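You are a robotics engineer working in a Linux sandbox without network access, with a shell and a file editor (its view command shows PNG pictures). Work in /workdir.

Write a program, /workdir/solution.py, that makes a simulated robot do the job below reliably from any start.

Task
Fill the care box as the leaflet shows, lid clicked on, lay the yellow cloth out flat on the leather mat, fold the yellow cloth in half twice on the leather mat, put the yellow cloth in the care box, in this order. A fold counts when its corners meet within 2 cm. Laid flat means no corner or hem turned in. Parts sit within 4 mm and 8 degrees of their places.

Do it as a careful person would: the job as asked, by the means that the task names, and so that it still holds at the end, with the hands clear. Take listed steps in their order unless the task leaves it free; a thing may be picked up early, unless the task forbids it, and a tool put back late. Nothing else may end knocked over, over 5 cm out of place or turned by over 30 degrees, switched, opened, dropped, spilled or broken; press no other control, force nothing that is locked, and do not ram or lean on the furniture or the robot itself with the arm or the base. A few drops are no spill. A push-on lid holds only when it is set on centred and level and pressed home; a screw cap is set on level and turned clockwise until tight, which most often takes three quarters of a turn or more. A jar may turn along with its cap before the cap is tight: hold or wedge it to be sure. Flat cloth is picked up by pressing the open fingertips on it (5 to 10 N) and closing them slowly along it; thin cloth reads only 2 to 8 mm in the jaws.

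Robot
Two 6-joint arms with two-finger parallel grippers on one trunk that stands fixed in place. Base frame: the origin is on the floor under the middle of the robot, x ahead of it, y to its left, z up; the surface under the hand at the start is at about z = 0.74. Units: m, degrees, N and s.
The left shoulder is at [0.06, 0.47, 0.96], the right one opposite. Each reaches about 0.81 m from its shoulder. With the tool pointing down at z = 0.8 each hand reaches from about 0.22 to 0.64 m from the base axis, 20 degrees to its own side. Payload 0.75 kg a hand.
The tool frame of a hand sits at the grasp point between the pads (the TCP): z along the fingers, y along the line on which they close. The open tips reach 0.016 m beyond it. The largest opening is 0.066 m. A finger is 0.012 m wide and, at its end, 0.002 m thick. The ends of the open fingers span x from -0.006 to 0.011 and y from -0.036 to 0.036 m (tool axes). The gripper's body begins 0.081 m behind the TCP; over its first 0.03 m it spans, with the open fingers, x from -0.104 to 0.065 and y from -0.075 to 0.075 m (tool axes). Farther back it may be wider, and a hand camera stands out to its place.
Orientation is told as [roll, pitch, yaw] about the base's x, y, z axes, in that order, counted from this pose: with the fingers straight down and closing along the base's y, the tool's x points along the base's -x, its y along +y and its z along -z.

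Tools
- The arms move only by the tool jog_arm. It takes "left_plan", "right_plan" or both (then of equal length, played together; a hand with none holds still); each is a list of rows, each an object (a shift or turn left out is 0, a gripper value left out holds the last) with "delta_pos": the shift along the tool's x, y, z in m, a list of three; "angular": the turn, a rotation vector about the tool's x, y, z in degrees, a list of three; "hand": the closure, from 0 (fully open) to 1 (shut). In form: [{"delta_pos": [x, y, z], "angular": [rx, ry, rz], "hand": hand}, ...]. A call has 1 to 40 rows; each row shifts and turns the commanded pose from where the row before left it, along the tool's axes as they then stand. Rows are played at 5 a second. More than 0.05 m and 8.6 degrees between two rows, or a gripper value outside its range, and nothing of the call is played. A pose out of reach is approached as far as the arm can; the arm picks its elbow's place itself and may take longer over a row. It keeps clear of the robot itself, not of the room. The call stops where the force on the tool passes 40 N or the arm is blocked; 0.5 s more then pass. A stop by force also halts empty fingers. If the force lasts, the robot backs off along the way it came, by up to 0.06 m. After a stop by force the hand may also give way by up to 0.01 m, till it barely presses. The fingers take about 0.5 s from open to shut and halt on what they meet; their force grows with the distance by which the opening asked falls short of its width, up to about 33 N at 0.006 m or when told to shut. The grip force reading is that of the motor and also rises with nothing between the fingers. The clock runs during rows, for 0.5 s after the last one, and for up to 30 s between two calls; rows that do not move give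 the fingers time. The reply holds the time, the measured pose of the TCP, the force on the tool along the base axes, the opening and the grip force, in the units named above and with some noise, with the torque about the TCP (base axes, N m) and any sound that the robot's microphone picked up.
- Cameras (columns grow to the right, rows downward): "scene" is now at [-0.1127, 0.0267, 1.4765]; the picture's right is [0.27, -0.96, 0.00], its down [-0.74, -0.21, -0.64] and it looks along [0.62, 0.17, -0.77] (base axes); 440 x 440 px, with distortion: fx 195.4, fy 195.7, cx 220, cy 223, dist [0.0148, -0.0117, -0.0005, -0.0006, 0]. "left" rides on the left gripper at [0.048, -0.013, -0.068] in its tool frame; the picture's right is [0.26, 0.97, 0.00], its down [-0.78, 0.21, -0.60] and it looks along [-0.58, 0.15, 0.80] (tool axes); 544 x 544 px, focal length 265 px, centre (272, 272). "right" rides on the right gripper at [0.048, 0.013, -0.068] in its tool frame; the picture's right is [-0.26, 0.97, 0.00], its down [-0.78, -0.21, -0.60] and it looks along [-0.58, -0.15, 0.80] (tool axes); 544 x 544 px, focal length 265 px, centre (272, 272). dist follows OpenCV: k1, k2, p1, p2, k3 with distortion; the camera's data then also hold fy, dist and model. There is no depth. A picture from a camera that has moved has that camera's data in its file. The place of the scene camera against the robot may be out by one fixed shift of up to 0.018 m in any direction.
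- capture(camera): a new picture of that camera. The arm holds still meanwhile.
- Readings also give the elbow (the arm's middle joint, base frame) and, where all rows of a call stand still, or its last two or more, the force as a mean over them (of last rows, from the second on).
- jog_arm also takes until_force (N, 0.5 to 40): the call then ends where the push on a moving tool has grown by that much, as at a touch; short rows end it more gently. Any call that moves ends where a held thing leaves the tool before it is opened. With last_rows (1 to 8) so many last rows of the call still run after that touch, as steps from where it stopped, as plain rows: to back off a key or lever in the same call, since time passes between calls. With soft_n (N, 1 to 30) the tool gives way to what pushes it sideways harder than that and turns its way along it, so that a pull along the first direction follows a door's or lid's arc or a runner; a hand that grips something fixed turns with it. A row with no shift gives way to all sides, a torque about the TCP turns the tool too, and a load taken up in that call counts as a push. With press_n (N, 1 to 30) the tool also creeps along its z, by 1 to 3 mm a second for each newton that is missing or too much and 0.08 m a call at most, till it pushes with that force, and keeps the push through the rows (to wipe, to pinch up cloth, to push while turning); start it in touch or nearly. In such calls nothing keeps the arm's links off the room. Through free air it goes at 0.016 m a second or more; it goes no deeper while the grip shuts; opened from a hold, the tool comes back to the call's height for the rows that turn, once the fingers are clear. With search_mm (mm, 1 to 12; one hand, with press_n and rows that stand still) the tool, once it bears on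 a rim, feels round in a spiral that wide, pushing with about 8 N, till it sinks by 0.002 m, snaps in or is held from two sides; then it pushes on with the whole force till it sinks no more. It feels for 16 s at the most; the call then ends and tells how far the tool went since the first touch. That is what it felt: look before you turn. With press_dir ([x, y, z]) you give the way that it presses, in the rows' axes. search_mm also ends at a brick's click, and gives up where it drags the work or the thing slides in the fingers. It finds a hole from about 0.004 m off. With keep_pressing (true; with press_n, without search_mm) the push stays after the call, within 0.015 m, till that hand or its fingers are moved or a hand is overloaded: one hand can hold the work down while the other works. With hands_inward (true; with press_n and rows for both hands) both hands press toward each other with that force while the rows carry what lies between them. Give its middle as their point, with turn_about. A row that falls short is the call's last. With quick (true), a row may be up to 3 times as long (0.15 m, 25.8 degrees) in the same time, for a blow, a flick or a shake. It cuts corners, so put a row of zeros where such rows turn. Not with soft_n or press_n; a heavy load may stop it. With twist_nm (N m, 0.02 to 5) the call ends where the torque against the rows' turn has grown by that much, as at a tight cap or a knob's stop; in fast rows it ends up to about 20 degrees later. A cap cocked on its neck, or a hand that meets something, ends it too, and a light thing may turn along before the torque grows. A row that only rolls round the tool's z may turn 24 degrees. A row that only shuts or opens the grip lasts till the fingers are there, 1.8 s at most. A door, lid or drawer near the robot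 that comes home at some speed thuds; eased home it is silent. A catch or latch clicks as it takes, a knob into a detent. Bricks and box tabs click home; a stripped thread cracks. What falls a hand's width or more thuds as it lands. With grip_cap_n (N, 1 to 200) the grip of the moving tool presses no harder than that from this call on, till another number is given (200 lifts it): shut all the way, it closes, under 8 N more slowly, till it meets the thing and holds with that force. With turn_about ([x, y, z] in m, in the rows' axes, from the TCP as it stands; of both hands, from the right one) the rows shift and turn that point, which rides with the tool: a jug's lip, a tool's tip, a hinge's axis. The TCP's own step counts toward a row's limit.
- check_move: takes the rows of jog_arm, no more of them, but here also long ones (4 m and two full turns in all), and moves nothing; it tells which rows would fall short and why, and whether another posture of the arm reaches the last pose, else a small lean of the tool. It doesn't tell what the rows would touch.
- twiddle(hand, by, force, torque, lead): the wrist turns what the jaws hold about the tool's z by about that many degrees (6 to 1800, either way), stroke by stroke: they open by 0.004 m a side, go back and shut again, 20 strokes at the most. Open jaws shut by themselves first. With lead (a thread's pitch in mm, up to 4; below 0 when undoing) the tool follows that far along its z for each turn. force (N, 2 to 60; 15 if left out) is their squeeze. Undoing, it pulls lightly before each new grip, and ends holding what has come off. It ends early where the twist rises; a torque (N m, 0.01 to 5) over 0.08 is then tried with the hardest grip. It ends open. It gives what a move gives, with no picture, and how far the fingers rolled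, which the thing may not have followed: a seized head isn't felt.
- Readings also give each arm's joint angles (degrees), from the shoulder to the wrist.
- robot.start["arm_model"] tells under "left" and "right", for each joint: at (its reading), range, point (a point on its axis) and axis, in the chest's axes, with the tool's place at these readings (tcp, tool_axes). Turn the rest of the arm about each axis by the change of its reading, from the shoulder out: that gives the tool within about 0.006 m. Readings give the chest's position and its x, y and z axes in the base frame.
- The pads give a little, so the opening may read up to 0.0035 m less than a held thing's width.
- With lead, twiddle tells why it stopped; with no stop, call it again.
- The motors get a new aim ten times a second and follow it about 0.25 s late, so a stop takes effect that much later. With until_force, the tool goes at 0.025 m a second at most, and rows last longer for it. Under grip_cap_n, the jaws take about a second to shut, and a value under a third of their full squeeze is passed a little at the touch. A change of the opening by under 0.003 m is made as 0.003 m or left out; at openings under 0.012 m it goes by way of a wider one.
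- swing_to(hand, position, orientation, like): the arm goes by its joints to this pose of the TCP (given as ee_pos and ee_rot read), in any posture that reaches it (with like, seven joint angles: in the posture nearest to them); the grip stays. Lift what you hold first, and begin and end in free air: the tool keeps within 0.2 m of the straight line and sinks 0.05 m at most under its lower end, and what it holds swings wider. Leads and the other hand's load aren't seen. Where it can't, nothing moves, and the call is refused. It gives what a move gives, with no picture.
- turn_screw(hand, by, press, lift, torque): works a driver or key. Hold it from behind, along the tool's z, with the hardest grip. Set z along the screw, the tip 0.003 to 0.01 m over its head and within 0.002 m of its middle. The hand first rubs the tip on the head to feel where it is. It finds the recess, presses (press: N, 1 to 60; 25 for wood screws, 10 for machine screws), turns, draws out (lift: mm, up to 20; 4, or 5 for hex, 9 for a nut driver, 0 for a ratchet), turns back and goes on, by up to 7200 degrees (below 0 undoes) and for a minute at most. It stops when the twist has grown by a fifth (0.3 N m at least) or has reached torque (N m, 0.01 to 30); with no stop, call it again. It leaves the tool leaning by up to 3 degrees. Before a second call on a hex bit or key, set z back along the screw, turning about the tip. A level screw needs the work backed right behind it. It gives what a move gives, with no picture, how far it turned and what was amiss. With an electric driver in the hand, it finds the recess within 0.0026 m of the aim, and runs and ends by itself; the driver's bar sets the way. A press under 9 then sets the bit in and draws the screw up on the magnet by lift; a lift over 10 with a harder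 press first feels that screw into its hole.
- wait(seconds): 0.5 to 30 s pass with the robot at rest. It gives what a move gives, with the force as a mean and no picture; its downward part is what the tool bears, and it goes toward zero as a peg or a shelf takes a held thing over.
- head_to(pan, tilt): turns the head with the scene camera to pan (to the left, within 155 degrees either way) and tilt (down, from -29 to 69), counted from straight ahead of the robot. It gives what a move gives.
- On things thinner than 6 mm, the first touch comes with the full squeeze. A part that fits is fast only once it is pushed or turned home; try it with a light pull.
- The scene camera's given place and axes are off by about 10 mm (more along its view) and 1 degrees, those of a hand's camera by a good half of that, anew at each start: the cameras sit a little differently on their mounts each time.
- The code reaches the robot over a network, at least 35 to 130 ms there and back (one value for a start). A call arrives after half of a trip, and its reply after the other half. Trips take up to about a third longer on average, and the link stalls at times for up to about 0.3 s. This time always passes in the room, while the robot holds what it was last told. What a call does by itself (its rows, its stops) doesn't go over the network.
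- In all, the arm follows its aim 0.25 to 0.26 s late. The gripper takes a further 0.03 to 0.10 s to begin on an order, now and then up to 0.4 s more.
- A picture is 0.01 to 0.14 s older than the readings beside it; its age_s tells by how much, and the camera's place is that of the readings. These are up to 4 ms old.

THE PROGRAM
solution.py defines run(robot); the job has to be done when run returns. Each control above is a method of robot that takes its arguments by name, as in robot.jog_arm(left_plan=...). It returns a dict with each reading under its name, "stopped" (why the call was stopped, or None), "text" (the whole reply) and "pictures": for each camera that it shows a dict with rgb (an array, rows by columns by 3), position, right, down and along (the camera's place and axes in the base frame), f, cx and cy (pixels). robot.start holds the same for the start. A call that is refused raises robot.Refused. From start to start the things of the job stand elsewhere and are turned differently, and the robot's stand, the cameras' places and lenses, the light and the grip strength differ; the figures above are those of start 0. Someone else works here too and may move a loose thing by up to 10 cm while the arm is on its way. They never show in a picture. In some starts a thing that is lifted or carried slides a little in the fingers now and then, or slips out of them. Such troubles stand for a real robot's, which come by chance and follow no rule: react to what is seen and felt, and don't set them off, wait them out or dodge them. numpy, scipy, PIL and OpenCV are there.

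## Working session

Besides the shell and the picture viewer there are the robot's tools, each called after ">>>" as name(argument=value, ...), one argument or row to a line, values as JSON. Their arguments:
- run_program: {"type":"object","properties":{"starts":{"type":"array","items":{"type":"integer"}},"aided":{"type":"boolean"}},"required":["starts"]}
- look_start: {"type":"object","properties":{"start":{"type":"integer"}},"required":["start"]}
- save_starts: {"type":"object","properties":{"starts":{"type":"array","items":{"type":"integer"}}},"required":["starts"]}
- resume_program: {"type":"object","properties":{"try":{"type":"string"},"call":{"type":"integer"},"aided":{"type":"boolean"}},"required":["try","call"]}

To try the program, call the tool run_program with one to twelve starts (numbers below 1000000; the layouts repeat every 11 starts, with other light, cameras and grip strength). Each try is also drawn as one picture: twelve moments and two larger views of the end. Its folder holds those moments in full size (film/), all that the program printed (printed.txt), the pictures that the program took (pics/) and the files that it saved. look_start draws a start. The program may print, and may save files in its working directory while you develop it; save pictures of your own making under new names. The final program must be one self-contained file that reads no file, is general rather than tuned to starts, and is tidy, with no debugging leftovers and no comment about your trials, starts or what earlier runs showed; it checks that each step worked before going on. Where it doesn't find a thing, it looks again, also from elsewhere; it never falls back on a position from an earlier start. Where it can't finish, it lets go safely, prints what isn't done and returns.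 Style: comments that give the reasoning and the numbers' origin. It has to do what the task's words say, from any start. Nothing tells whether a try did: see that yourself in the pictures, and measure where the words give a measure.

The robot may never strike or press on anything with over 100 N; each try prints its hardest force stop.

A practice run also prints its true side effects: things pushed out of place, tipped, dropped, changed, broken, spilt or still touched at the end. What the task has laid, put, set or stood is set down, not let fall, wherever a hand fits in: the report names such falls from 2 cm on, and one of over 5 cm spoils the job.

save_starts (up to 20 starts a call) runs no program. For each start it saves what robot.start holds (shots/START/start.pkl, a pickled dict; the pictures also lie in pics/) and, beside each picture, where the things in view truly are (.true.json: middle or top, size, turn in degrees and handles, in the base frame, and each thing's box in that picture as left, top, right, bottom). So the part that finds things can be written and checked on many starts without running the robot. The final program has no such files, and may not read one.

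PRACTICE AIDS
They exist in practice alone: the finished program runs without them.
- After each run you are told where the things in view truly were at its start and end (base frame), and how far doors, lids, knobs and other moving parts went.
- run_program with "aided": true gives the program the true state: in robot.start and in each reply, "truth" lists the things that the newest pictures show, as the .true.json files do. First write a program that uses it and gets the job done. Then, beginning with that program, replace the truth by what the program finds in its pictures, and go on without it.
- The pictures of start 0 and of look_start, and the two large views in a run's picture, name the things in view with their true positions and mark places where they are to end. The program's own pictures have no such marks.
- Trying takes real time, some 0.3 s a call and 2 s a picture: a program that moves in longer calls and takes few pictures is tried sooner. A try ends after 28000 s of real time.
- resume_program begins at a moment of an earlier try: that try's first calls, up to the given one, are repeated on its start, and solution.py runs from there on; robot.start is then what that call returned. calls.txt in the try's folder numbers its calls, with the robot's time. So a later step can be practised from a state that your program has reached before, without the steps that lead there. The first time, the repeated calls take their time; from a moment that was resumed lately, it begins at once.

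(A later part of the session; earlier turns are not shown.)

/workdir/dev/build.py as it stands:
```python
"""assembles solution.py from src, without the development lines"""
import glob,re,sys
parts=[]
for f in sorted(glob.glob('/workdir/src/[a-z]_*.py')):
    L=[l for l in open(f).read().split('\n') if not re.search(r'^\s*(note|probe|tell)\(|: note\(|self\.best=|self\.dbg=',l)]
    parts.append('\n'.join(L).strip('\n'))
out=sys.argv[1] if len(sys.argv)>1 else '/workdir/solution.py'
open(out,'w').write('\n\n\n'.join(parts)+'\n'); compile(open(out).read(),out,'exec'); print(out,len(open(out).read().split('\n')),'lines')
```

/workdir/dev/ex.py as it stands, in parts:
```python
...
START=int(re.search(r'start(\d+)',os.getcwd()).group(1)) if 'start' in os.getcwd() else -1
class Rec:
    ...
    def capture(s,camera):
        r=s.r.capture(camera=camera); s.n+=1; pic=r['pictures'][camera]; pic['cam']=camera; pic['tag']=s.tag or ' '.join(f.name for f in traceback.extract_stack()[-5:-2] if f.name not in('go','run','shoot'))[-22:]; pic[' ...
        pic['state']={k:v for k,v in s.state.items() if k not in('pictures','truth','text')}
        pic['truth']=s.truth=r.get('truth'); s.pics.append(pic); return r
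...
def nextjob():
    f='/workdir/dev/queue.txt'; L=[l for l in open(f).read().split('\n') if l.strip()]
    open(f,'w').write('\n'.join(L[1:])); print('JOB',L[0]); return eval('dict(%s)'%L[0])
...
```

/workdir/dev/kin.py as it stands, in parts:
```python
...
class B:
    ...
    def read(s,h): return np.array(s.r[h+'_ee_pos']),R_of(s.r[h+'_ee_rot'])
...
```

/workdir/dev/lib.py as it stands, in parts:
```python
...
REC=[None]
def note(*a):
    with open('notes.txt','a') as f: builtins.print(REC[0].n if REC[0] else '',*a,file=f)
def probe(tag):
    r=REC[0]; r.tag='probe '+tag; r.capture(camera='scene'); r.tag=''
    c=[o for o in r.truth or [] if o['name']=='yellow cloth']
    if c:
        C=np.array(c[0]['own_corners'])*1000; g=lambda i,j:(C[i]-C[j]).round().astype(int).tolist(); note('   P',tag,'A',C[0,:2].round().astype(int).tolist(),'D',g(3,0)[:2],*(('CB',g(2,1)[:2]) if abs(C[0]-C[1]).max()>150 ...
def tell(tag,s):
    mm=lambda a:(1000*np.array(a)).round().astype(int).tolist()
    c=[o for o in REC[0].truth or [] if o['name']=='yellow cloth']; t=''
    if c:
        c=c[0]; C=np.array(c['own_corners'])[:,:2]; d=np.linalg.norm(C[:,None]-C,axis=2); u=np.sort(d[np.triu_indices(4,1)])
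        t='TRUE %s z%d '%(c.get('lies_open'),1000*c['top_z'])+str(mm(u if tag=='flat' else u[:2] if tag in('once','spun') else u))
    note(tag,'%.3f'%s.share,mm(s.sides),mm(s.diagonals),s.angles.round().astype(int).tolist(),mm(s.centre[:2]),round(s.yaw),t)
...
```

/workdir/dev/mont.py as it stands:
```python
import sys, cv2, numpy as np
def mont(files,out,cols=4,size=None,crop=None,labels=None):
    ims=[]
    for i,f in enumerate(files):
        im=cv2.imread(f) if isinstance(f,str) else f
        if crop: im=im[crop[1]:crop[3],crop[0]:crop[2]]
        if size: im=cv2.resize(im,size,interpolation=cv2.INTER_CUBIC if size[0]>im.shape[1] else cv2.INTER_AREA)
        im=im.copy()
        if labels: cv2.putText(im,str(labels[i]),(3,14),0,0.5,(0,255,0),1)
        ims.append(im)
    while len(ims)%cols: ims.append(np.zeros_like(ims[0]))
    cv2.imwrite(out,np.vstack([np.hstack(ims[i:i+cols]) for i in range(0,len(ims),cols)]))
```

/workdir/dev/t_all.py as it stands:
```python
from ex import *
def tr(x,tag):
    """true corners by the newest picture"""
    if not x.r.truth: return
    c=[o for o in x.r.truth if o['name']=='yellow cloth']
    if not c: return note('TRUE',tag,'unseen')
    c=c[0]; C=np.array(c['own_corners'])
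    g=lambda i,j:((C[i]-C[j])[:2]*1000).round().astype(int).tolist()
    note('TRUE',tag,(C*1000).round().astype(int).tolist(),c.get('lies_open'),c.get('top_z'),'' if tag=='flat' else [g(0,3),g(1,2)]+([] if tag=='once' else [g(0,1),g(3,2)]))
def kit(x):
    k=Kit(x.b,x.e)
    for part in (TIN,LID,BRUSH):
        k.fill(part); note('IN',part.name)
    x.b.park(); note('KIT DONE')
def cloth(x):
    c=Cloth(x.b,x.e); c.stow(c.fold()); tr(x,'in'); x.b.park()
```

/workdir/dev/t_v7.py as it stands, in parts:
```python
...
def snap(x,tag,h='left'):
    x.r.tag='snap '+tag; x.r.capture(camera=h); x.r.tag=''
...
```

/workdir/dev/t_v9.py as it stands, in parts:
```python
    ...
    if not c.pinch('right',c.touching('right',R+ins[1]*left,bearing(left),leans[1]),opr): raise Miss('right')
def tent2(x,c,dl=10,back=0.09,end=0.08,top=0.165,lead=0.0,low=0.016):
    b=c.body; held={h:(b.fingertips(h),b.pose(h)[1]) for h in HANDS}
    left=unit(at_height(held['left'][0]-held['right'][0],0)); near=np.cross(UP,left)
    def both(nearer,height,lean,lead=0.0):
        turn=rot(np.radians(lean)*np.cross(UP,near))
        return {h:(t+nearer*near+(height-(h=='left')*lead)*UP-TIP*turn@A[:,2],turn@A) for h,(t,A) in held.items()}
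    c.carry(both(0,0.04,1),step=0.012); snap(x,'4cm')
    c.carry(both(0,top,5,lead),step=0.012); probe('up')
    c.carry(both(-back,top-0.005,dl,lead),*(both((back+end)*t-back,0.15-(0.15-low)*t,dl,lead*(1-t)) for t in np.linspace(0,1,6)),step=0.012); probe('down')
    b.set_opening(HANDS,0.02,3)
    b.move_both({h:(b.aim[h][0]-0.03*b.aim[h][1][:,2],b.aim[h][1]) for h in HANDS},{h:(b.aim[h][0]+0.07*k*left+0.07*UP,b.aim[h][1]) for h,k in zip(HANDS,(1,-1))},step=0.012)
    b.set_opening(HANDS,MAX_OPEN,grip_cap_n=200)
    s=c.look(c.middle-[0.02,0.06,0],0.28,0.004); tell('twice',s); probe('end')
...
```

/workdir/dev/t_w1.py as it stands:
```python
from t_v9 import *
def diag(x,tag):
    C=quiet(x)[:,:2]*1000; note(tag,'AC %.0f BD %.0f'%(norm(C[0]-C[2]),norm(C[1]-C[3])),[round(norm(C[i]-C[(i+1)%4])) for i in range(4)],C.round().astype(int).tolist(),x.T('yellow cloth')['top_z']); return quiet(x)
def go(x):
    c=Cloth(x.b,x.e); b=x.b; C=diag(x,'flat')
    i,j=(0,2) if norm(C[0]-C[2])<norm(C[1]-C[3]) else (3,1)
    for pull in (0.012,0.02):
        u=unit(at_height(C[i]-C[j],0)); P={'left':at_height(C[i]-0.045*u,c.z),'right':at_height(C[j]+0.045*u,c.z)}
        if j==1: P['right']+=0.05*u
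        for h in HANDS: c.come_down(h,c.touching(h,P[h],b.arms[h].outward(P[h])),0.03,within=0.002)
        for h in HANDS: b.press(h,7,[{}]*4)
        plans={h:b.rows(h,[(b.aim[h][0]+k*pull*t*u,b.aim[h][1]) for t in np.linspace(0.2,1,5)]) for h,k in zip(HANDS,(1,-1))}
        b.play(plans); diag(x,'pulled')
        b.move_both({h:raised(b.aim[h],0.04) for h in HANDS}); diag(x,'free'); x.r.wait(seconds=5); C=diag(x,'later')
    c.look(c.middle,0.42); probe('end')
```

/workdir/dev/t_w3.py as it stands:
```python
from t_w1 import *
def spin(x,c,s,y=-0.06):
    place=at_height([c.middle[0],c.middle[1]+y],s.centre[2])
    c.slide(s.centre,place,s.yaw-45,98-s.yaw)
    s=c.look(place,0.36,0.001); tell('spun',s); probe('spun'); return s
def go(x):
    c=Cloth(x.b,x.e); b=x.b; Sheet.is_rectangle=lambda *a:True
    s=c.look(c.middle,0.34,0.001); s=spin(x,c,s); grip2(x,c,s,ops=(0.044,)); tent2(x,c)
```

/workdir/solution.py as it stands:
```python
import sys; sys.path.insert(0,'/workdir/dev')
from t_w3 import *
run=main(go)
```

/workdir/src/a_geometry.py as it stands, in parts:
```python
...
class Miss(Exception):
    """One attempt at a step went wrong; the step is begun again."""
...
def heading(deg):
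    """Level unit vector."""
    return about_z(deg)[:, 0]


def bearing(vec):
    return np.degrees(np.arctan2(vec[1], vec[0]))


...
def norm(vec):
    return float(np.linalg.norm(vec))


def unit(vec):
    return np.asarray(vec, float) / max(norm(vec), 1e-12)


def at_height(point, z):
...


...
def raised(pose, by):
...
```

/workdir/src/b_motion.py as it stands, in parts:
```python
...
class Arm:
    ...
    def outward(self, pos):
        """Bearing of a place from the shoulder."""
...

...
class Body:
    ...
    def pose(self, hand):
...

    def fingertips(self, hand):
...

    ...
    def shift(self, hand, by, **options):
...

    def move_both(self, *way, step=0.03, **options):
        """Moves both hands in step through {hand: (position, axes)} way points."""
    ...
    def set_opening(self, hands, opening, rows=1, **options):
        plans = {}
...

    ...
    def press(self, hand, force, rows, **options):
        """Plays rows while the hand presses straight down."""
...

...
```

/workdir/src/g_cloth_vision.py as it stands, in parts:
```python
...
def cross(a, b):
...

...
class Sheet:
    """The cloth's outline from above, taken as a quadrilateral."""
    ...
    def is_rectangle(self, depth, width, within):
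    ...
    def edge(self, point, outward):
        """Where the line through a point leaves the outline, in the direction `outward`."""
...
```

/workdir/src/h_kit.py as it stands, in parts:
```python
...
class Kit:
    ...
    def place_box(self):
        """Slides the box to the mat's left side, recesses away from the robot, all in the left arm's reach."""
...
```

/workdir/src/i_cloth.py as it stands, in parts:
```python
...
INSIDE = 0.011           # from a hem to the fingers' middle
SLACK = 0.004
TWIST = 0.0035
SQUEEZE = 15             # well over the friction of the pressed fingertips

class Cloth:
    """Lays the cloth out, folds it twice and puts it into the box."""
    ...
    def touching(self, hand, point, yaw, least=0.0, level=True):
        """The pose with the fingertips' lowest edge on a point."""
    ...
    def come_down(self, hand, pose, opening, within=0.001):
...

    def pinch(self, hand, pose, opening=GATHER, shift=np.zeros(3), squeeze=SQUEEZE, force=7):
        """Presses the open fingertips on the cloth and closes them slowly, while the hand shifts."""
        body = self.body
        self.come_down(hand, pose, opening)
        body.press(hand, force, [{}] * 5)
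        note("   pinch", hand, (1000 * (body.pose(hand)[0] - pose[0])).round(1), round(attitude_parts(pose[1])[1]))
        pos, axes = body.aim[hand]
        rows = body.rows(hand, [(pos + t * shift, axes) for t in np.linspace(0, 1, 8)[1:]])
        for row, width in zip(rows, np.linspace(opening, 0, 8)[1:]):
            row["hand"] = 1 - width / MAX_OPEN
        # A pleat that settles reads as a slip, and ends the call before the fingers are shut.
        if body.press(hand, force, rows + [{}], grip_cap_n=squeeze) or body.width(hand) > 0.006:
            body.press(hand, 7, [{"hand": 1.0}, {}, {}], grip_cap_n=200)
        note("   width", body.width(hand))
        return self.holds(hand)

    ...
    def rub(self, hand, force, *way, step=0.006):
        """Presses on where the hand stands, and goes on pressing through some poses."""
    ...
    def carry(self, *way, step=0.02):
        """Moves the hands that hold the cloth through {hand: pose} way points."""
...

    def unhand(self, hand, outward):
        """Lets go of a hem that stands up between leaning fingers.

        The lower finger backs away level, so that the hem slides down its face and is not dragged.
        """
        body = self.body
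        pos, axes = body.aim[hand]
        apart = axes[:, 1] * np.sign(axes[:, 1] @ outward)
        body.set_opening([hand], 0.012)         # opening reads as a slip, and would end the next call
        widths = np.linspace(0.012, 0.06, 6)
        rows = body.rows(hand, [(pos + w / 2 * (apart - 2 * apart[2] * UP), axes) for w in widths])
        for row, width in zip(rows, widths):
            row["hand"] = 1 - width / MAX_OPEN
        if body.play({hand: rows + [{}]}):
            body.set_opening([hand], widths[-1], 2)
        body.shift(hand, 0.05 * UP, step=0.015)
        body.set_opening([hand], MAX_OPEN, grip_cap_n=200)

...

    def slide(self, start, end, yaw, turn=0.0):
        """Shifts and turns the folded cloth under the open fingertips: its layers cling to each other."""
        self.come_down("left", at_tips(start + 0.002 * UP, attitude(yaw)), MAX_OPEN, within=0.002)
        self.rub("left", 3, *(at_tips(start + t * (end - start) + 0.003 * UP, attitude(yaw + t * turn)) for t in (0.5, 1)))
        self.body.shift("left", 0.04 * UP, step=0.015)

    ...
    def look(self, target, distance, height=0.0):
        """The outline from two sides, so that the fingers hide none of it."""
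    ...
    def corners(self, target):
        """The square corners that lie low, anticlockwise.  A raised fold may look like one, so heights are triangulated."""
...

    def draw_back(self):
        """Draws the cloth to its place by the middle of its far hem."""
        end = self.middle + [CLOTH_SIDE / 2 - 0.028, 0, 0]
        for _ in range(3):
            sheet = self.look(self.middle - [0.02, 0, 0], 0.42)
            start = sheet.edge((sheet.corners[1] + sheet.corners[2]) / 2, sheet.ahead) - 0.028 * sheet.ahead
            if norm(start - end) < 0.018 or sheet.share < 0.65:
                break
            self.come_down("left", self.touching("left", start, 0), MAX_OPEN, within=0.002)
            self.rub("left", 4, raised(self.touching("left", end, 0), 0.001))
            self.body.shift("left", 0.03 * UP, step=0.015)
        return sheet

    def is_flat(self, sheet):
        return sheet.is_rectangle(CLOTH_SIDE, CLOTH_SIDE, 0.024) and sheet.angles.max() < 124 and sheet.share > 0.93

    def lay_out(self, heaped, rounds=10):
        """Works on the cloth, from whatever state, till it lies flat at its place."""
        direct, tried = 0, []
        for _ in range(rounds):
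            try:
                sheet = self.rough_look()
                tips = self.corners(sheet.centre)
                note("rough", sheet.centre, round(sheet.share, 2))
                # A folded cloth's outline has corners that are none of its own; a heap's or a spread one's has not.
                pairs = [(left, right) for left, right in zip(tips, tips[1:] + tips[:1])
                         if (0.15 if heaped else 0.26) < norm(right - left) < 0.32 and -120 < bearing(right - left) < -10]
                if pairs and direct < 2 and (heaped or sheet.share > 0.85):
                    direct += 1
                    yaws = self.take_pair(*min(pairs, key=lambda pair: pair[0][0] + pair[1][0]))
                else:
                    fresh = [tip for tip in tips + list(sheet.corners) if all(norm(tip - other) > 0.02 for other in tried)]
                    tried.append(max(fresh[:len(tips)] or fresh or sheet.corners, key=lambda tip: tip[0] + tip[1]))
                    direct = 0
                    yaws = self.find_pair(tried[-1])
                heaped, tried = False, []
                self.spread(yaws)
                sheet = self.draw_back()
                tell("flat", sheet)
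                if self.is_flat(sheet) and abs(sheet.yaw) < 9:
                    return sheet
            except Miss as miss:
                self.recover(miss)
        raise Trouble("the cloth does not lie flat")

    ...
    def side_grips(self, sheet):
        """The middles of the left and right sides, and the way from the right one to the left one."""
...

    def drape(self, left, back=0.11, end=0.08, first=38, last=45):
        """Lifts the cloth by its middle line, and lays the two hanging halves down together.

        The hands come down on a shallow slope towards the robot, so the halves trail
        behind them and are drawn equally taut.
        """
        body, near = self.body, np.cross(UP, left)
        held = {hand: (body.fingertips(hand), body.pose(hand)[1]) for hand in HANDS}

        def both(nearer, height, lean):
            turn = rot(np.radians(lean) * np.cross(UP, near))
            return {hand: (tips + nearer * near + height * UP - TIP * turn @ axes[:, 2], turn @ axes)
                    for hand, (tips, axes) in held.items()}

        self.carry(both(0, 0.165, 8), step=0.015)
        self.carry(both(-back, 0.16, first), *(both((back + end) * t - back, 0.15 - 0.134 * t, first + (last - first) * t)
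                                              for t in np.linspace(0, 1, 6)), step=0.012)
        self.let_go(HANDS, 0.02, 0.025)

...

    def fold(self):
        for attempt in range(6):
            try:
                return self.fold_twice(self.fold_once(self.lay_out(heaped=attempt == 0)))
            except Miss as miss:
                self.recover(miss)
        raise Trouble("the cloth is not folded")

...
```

```bash
cd /workdir; python3 - <<'E'
import re
s=open('dev/t_v9.py').read()
s=s.replace("def tent2(x,c,dl=10,back=0.09,end=0.08,top=0.165,lead=0.0,low=0.016):","def tent2(x,c,dl=10,back=0.09,end=0.08,top=0.165,lead=0.0,low=0.016,dr=10,more=0.0):")
s=s.replace("""        turn=rot(np.radians(lean)*np.cross(UP,near))
        return {h:(t+nearer*near+(height-(h=='left')*lead)*UP-TIP*turn@A[:,2],turn@A) for h,(t,A) in held.items()}""","""        turn={h:rot(np.radians(lean*(1 if h=='left' else dr/dl))*np.cross(UP,near)) for h in HANDS}
        return {h:(t+nearer*near+(height-(h=='left')*lead)*UP-TIP*turn[h]@A[:,2],turn[h]@A) for h,(t,A) in held.items()}""")
s=s.replace("step=0.012); probe('down')\n","step=0.012); probe('down')\n    if more: c.carry(both(end+more,low,dl),step=0.008); probe('more')\n    snap(x,'down'); note('q',[np.round(b.state[h+'_joint angles'][4:]).astype(int).tolist() for h in HANDS],[(1000*b.fingertips(h)).round().tolist() for h in HANDS])\n")
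open('dev/t_v9.py','w').write(s)
E
cat > dev/t_w4.py <<'E'
from t_w3 import *
def go(x):
    c=Cloth(x.b,x.e); J=nextjob(); note(J); tent2(x,c,**J)
E
sed -i 's/t_w3/t_w4/' solution.py; sed -n '202,207p' runs/134_start4/calls.txt
cat > dev/queue.txt <<'E'
low=0.005,more=0.025
dl=35,dr=15,low=0.01,more=0.02
E
```

```text
202 296.1 s jog_arm
203 304.8 s jog_arm
204 306.2 s jog_arm
205 306.2 s capture
206 309.0 s jog_arm
207 309.1 s capture
```

>>> resume_program(
  try="134_start4",
  call=203,
  aided=true,
)

```text
start 4: the program ran to its end; ended at 336 s after 20 calls; force stops 0; side effects: none; picture: runs/135_start4/film.png
truly, at the start (base frame, m): care box middle [0.489, 0.428, 0.752], turned -101.0 degrees; polish tin middle [0.465, -0.044, 0.759], turned -2.0 degrees; polish brush middle [0.68, -0.155, 0.757], turned -9.0 degrees; polish tin lid middle [0.568, -0.142, 0.745], turned 91.0 degrees; yellow cloth middle [0.389, -0.132, 0.758], its own corners [[0.358, -0.022, 0.741], [0.364, -0.124, 0.741], [0.49, -0.229, 0.741], [0.319, -0.151, 0.741]], 24% lying open; leather mat top [0.455, 0.195, 0.742], turned -90.0 degrees; care box top [0.453, 0.435, 0.746], turned -101.0 degrees; long candle arm middle [0.31, -0.595, 0.769], turned -90.0 degrees; candlestick foot middle [0.49, -0.595, 0.819], turned -90.0 degrees
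truly, at the end (base frame, m): care box middle [0.44, 0.503, 0.751], turned -91.0 degrees; polish tin middle [0.465, -0.044, 0.759], turned -2.0 degrees; polish brush middle [0.68, -0.155, 0.757], turned -9.0 degrees; polish tin lid middle [0.568, -0.142, 0.745], turned 91.0 degrees; yellow cloth middle [0.388, 0.144, 0.745], its own corners [[0.465, 0.198, 0.743], [0.472, 0.193, 0.745], [0.475, 0.195, 0.744], [0.47, 0.198, 0.744]], 26% lying open; leather mat top [0.455, 0.195, 0.742], turned -90.0 degrees; care box top [0.403, 0.504, 0.745], turned -91.0 degrees; drip pan middle [0.315, -0.355, 0.745], turned -90.0 degrees; drip pan middle [0.41, -0.355, 0.745], turned -90.0 degrees; long candle arm middle [0.31, -0.595, 0.769], turned -90.0 degrees; drip pan middle [0.315, -0.26, 0.745], turned -90.0 degrees; drip pan middle [0.41, -0.26, 0.745], turned -90.0 degrees; drip pan middle [0.5, -0.307, 0.745], turned -90.0 degrees; candlestick foot middle [0.49, -0.595, 0.819], turned -90.0 degrees; care kit leaflet middle [0.796, 0.173, 0.873], turned -96.0 degrees; short candle arm middle [0.585, -0.32, 0.767], turned -90.0 degrees
JOB low=0.005,more=0.025
```

>>> resume_program(
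  try="134_start4",
  call=203,
  aided=true,
)

```text
start 4: the program ran to its end; ended at 314 s after 5 calls; force stops 0; side effects: care cloth is still touched; picture: runs/136_start4/film.png
truly, at the start (base frame, m): care box middle [0.489, 0.428, 0.752], turned -101.0 degrees; polish tin middle [0.465, -0.044, 0.759], turned -2.0 degrees; polish brush middle [0.68, -0.155, 0.757], turned -9.0 degrees; polish tin lid middle [0.568, -0.142, 0.745], turned 91.0 degrees; yellow cloth middle [0.389, -0.132, 0.758], its own corners [[0.358, -0.022, 0.741], [0.364, -0.124, 0.741], [0.49, -0.229, 0.741], [0.319, -0.151, 0.741]], 24% lying open; leather mat top [0.455, 0.195, 0.742], turned -90.0 degrees; care box top [0.453, 0.435, 0.746], turned -101.0 degrees; long candle arm middle [0.31, -0.595, 0.769], turned -90.0 degrees; candlestick foot middle [0.49, -0.595, 0.819], turned -90.0 degrees
truly, at the end (base frame, m): care box middle [0.44, 0.503, 0.751], turned -91.0 degrees; polish tin middle [0.465, -0.044, 0.759], turned -2.0 degrees; polish brush middle [0.68, -0.155, 0.757], turned -9.0 degrees; yellow cloth middle [0.45, 0.134, 0.772], its own corners [[0.51, 0.183, 0.743], [0.52, 0.179, 0.745], [0.521, 0.183, 0.744], [0.516, 0.181, 0.744]], 14% lying open; leather mat top [0.455, 0.195, 0.742], turned -90.0 degrees; care box top [0.403, 0.504, 0.745], turned -91.0 degrees; drip pan middle [0.41, -0.26, 0.745], turned -90.0 degrees; care kit leaflet middle [0.796, 0.173, 0.873], turned -96.0 degrees; drip pan middle [0.315, -0.26, 0.745], turned -90.0 degrees; drip pan middle [0.5, -0.307, 0.745], turned -90.0 degrees; short candle arm middle [0.585, -0.32, 0.767], turned -90.0 degrees; drip pan middle [0.41, -0.355, 0.745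], turned -90.0 degrees; drip pan middle [0.315, -0.355, 0.745], turned -90.0 degrees
JOB dl=35,dr=15,low=0.01,more=0.02
Miss('the cloth slipped')
```

```bash
cd /workdir; cat runs/135_*/notes.txt runs/136_*/notes.txt;  python3 dev/k5.py 135,136 Wdown,Sdown,end 3 400
```

```text
0 {'low': 0.005, 'more': 0.025}
4    P up A [437, 197] D [6, 0] B [29, -2, 12] C [28, -3, 4] 923
6    P down A [492, 189] D [3, 1] B [6, -5, 2] C [8, -3, 1] 771
8    P more A [462, 199] D [4, 0] B [8, -5, 2] C [10, -2, 1] 771
9 q [[60, 19, -125], [8, 16, -28]] [[350.0, 200.0, 751.0], [334.0, 98.0, 749.0]]
19 twice 0.241 [140, 144, 144, 146] [204, 203] [85, 98, 101, 95] [397, 143] -12 TRUE 0.26 z757 [4, 5, 5, 6, 9, 10]
20    P end A [465, 198] D [5, 0] B [7, -5, 2] C [10, -3, 1] 757
0 {'dl': 35, 'dr': 15, 'low': 0.01, 'more': 0.02}
4    P up A [437, 193] D [9, 2] B [27, 0, 11] C [25, 0, 3] 923
5 SHORT [('left', [447.0, 184.0, 837.0], [366.0, 200.0, 770.0]), ('right', [425.0, 71.0, 825.0], [350.0, 90.0, 772.0])]
5 Traceback (most recent call last):
  File "/workdir/dev/ex.py", line 66, in run
    try: go(x)
         ~~^^^
  File "/workdir/dev/t_w4.py", line 3, in go
    c=Cloth(x.b,x.e); J=nextjob(); note(J); tent2(x,c,**J)
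                                            ~~~~~^^^^^^^^^
  File "/workdir/dev/t_v9.py", line 17, in tent2
    c.carry(both(-back,top-0.005,dl,lead),*(both((back+end)*t-back,0.15-(0.15-low)*t,dl,lead*(1-t)) for t in np.linspace(0,1,6)),step=0.012); probe('down')
    ~~~~~~~^^^^^^^^^^^^^^^^^^^^^^^^^^^^^^^^^^^^^^^^^^^^^^^^^^^^^^^^^^^^^^^^^^^^^^^^^^^^^^^^^^^^^^^^^^^^^^^^^^^^^^^^^^^^^^^^^^^^^^^^^^^^^^^^^
  File "/workdir/src/i_cloth.py", line 86, in carry
    raise Miss("the cloth slipped")
lib.Miss: the cloth slipped
```

View /workdir/dev/m.png

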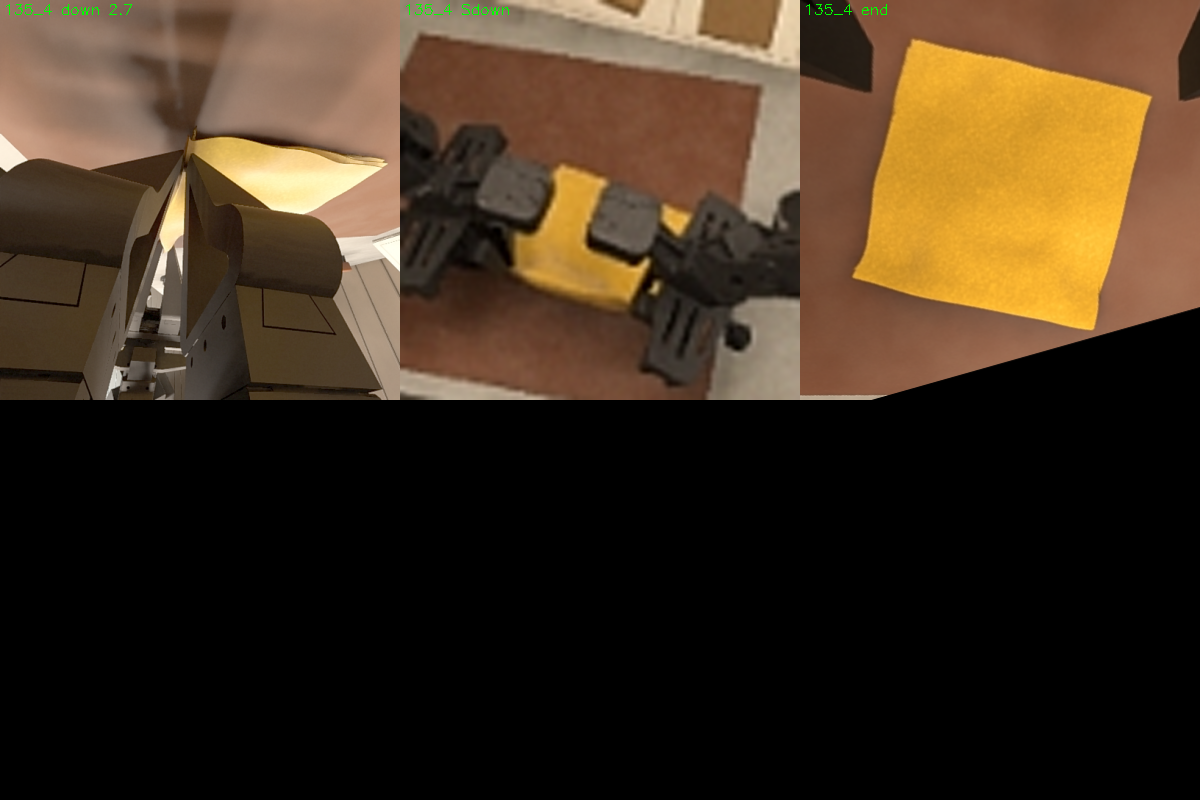

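```bash
cd /workdir; cp src/i_cloth.py dev/i_cloth_plough.py.bak; python3 - <<'E'
s=open('src/i_cloth.py').read()
a=s.index("    def unhand("); b=s.index("    def slide(")
s=s[:a]+s[b:]
a=s.index("    def draw_back("); b=s.index("    def is_flat(")
s=s[:a]+'''    def draw_back(self):
        """Draws the cloth to its place by the middle of its far hem."""
        for inside, opening in ((0.012, 0.0), (0.028, MAX_OPEN), (0.028, MAX_OPEN)):
            sheet = self.look(self.middle - [0.02, 0, 0], 0.42)
            start = sheet.edge((sheet.corners[1] + sheet.corners[2]) / 2, sheet.ahead) - inside * sheet.ahead
            end = self.middle + [CLOTH_SIDE / 2 - inside, 0, 0]
            if norm(start - end) < 0.022 or sheet.share < 0.65:
                break
            self.come_down("left", self.touching("left", start, 0, level=opening > 0), opening, within=0.002)
            self.rub("left", 4, raised(self.touching("left", end, 0, level=opening > 0), 0.001))
            self.body.shift("left", 0.03 * UP, step=0.015)
        return sheet

    def stretch(self, sheet, pull=0.016):
        """Pulls the cloth taut from its near left to its far right corner."""
        body, ends = self.body, {}
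        now, wanted = unit(sheet.corners[3] - sheet.corners[1]), heading(135)
        for hand, corner, side, inside in (("left", 3, 1, 0.045), ("right", 1, -1, 0.095)):
            start = sheet.corners[corner] - side * inside * now
            end = self.middle + side * (CLOTH_SIDE / np.sqrt(2) - inside + pull) * wanted
            self.come_down(hand, self.touching(hand, start, body.arms[hand].outward(start)), 0.03, within=0.002)
            ends[hand] = end - start
        for hand in HANDS:
            body.press(hand, 7, [{}] * 4)
        body.move_both({hand: (body.aim[hand][0] + ends[hand], body.aim[hand][1]) for hand in HANDS}, step=0.004)
        body.move_both({hand: raised(body.aim[hand], 0.04) for hand in HANDS}, step=0.015)
        body.set_opening(HANDS, MAX_OPEN)
        return self.look(self.middle, 0.42)

'''+s[b:]
s=s.replace('''                if self.is_flat(sheet) and abs(sheet.yaw) < 9:
                    return sheet''','''                if self.is_flat(sheet):
                    return sheet''')
a=s.index("    def drape("); b=s.index("    def fold(self)")
s=s[:a]+'''    def lift_ridge(self):
        """Returns the poses in which the two hands carry the cloth's middle line, by shift and lean."""
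        body = self.body
        held = {hand: (body.fingertips(hand), body.pose(hand)[1]) for hand in HANDS}
        near = np.cross(UP, unit(at_height(held["left"][0] - held["right"][0], 0)))

        def both(nearer, height, lean):
            turn = rot(np.radians(lean) * np.cross(UP, near))
            return {hand: (tips + nearer * near + height * UP - TIP * turn @ axes[:, 2], turn @ axes)
                    for hand, (tips, axes) in held.items()}
        return both

    def drape(self, both, back=0.09, end=0.09, lean=10, low=0.002):
        """Lifts the cloth by its middle line, and lays the two hanging halves down together.

        The hands come down on a shallow slope towards the robot, so the halves trail
        behind them and are drawn equally taut.
        """
        body = self.body
        self.carry(both(0, 0.165, 5), step=0.015)
        probe("up")
        self.carry(both(-back, 0.16, lean), both(-back, 0.15, lean), both(end - 0.015, low + 0.003, lean), both(end, low, lean), step=0.012)
        note("   q", [np.round(body.state[h + "_joint angles"][4:]).astype(int).tolist() for h in HANDS], [round(1000 * body.fingertips(h)[2]) for h in HANDS])
        body.set_opening(HANDS, 0.02, 3)
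        body.move_both({hand: (pos - 0.03 * axes[:, 2], axes) for hand, (pos, axes) in body.aim.items()},
                       {hand: (pos + [0, -0.07 * body.arms[hand].sign, 0.07], axes) for hand, (pos, axes) in body.aim.items()}, step=0.012)
        body.set_opening(HANDS, MAX_OPEN, grip_cap_n=200)

    def fold_once(self, sheet, twist=0.0, **how):
        left_side, right_side, left = self.side_grips(sheet)
        ahead = np.cross(left, UP)
        if not (self.pinch("left", self.touching("left", left_side - INSIDE * left, bearing(-left)))
                and self.pinch("right", self.touching("right", right_side + 0.007 * left + twist * ahead, bearing(left), 24))):
            raise Miss("the cloth's sides were not gripped")
        self.drape(self.lift_ridge(), **how)
        sheet = self.look(self.middle, 0.34, 0.001)
        tell("once", sheet)
        probe("once")
        if not sheet.is_rectangle(0.48 * CLOTH_SIDE, CLOTH_SIDE, 0.022):
            raise Miss("the first fold is uneven")
        return sheet

    def fold_twice(self, sheet):
        place = at_height(self.middle - [0, 0.06, 0], sheet.centre[2])
        self.slide(sheet.centre, place, sheet.yaw - 45, 102 - sheet.yaw)
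        sheet = self.look(place, 0.36, 0.001)
        tell("spun", sheet)
        probe("spun")
        hems, crease, left = self.side_grips(sheet)
        if not self.pinch("left", self.touching("left", hems - 0.009 * left, bearing(-left), 22)):
            raise Miss("the cloth's hems were not gripped")
        snap("shut")
        if not self.pinch("right", self.touching("right", crease + 0.012 * left, bearing(left), 35)):
            raise Miss("the cloth's crease was not gripped")
        both = self.lift_ridge()
        self.carry(both(0, 0.04, 1), step=0.012)
        snap("4cm")
        self.drape(both)
        sheet = self.look(place - [0.02, 0, 0], 0.28, 0.004)
        tell("twice", sheet)
        probe("end")
        if not sheet.is_rectangle(0.49 * CLOTH_SIDE, 0.49 * CLOTH_SIDE, 0.018):
            raise Miss("the second fold is uneven")
        return sheet

'''+s[b:]
s=s.replace("TWIST = 0.0035\n","")
s=s.replace("shift=np.zeros(3), squeeze=SQUEEZE, force=7):","shift=np.zeros(3), squeeze=SQUEEZE):").replace("body.press(hand, force, [{}] * 5)","body.press(hand, 7, [{}] * 5)").replace("if body.press(hand, force, rows + [{}], grip_cap_n=squeeze)","if body.press(hand, 7, rows + [{}], grip_cap_n=squeeze)")
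open('src/i_cloth.py','w').write(s)
s=open('dev/lib.py').read()
s=s.replace("def tell(tag,s):","def snap(tag,h='left'):\n    r=REC[0]; r.tag='snap '+tag; r.capture(camera=h); r.tag=''\ndef tell(tag,s):")
s=s.replace("t='TRUE %s z%d '%(c.get('lies_open'),1000*c['top_z'])+str(mm(u if tag=='flat' else","t='TRUE %s z%d '%(c.get('lies_open'),1000*c['top_z'])+str(mm([d[0,2],d[1,3]] if tag=='taut' else u if tag=='flat' else")
open('dev/lib.py','w').write(s)
E
grep -n "note\|probe" dev/build.py
cat > dev/t_w5.py <<'E'
from t_all import *
def go(x):
    c=Cloth(x.b,x.e); i=START if START<11 else 11
    Kit(x.b,x.e).place_box()
    s=c.lay_out(True,2)
    Sheet.is_rectangle=lambda *a:True
    s=c.stretch(s); tell('taut',s)
    c.fold_twice(c.fold_once(s,back=0.11,end=0.085,lean=(12,20)[i%2],twist=-0.002))
E
sed -i 's/t_w4/t_w5/' solution.py
```

```text
5:    L=[l for l in open(f).read().split('\n') if not re.search(r'^\s*(note|probe|tell)\(|: note\(|self\.best=|self\.dbg=',l)]
```

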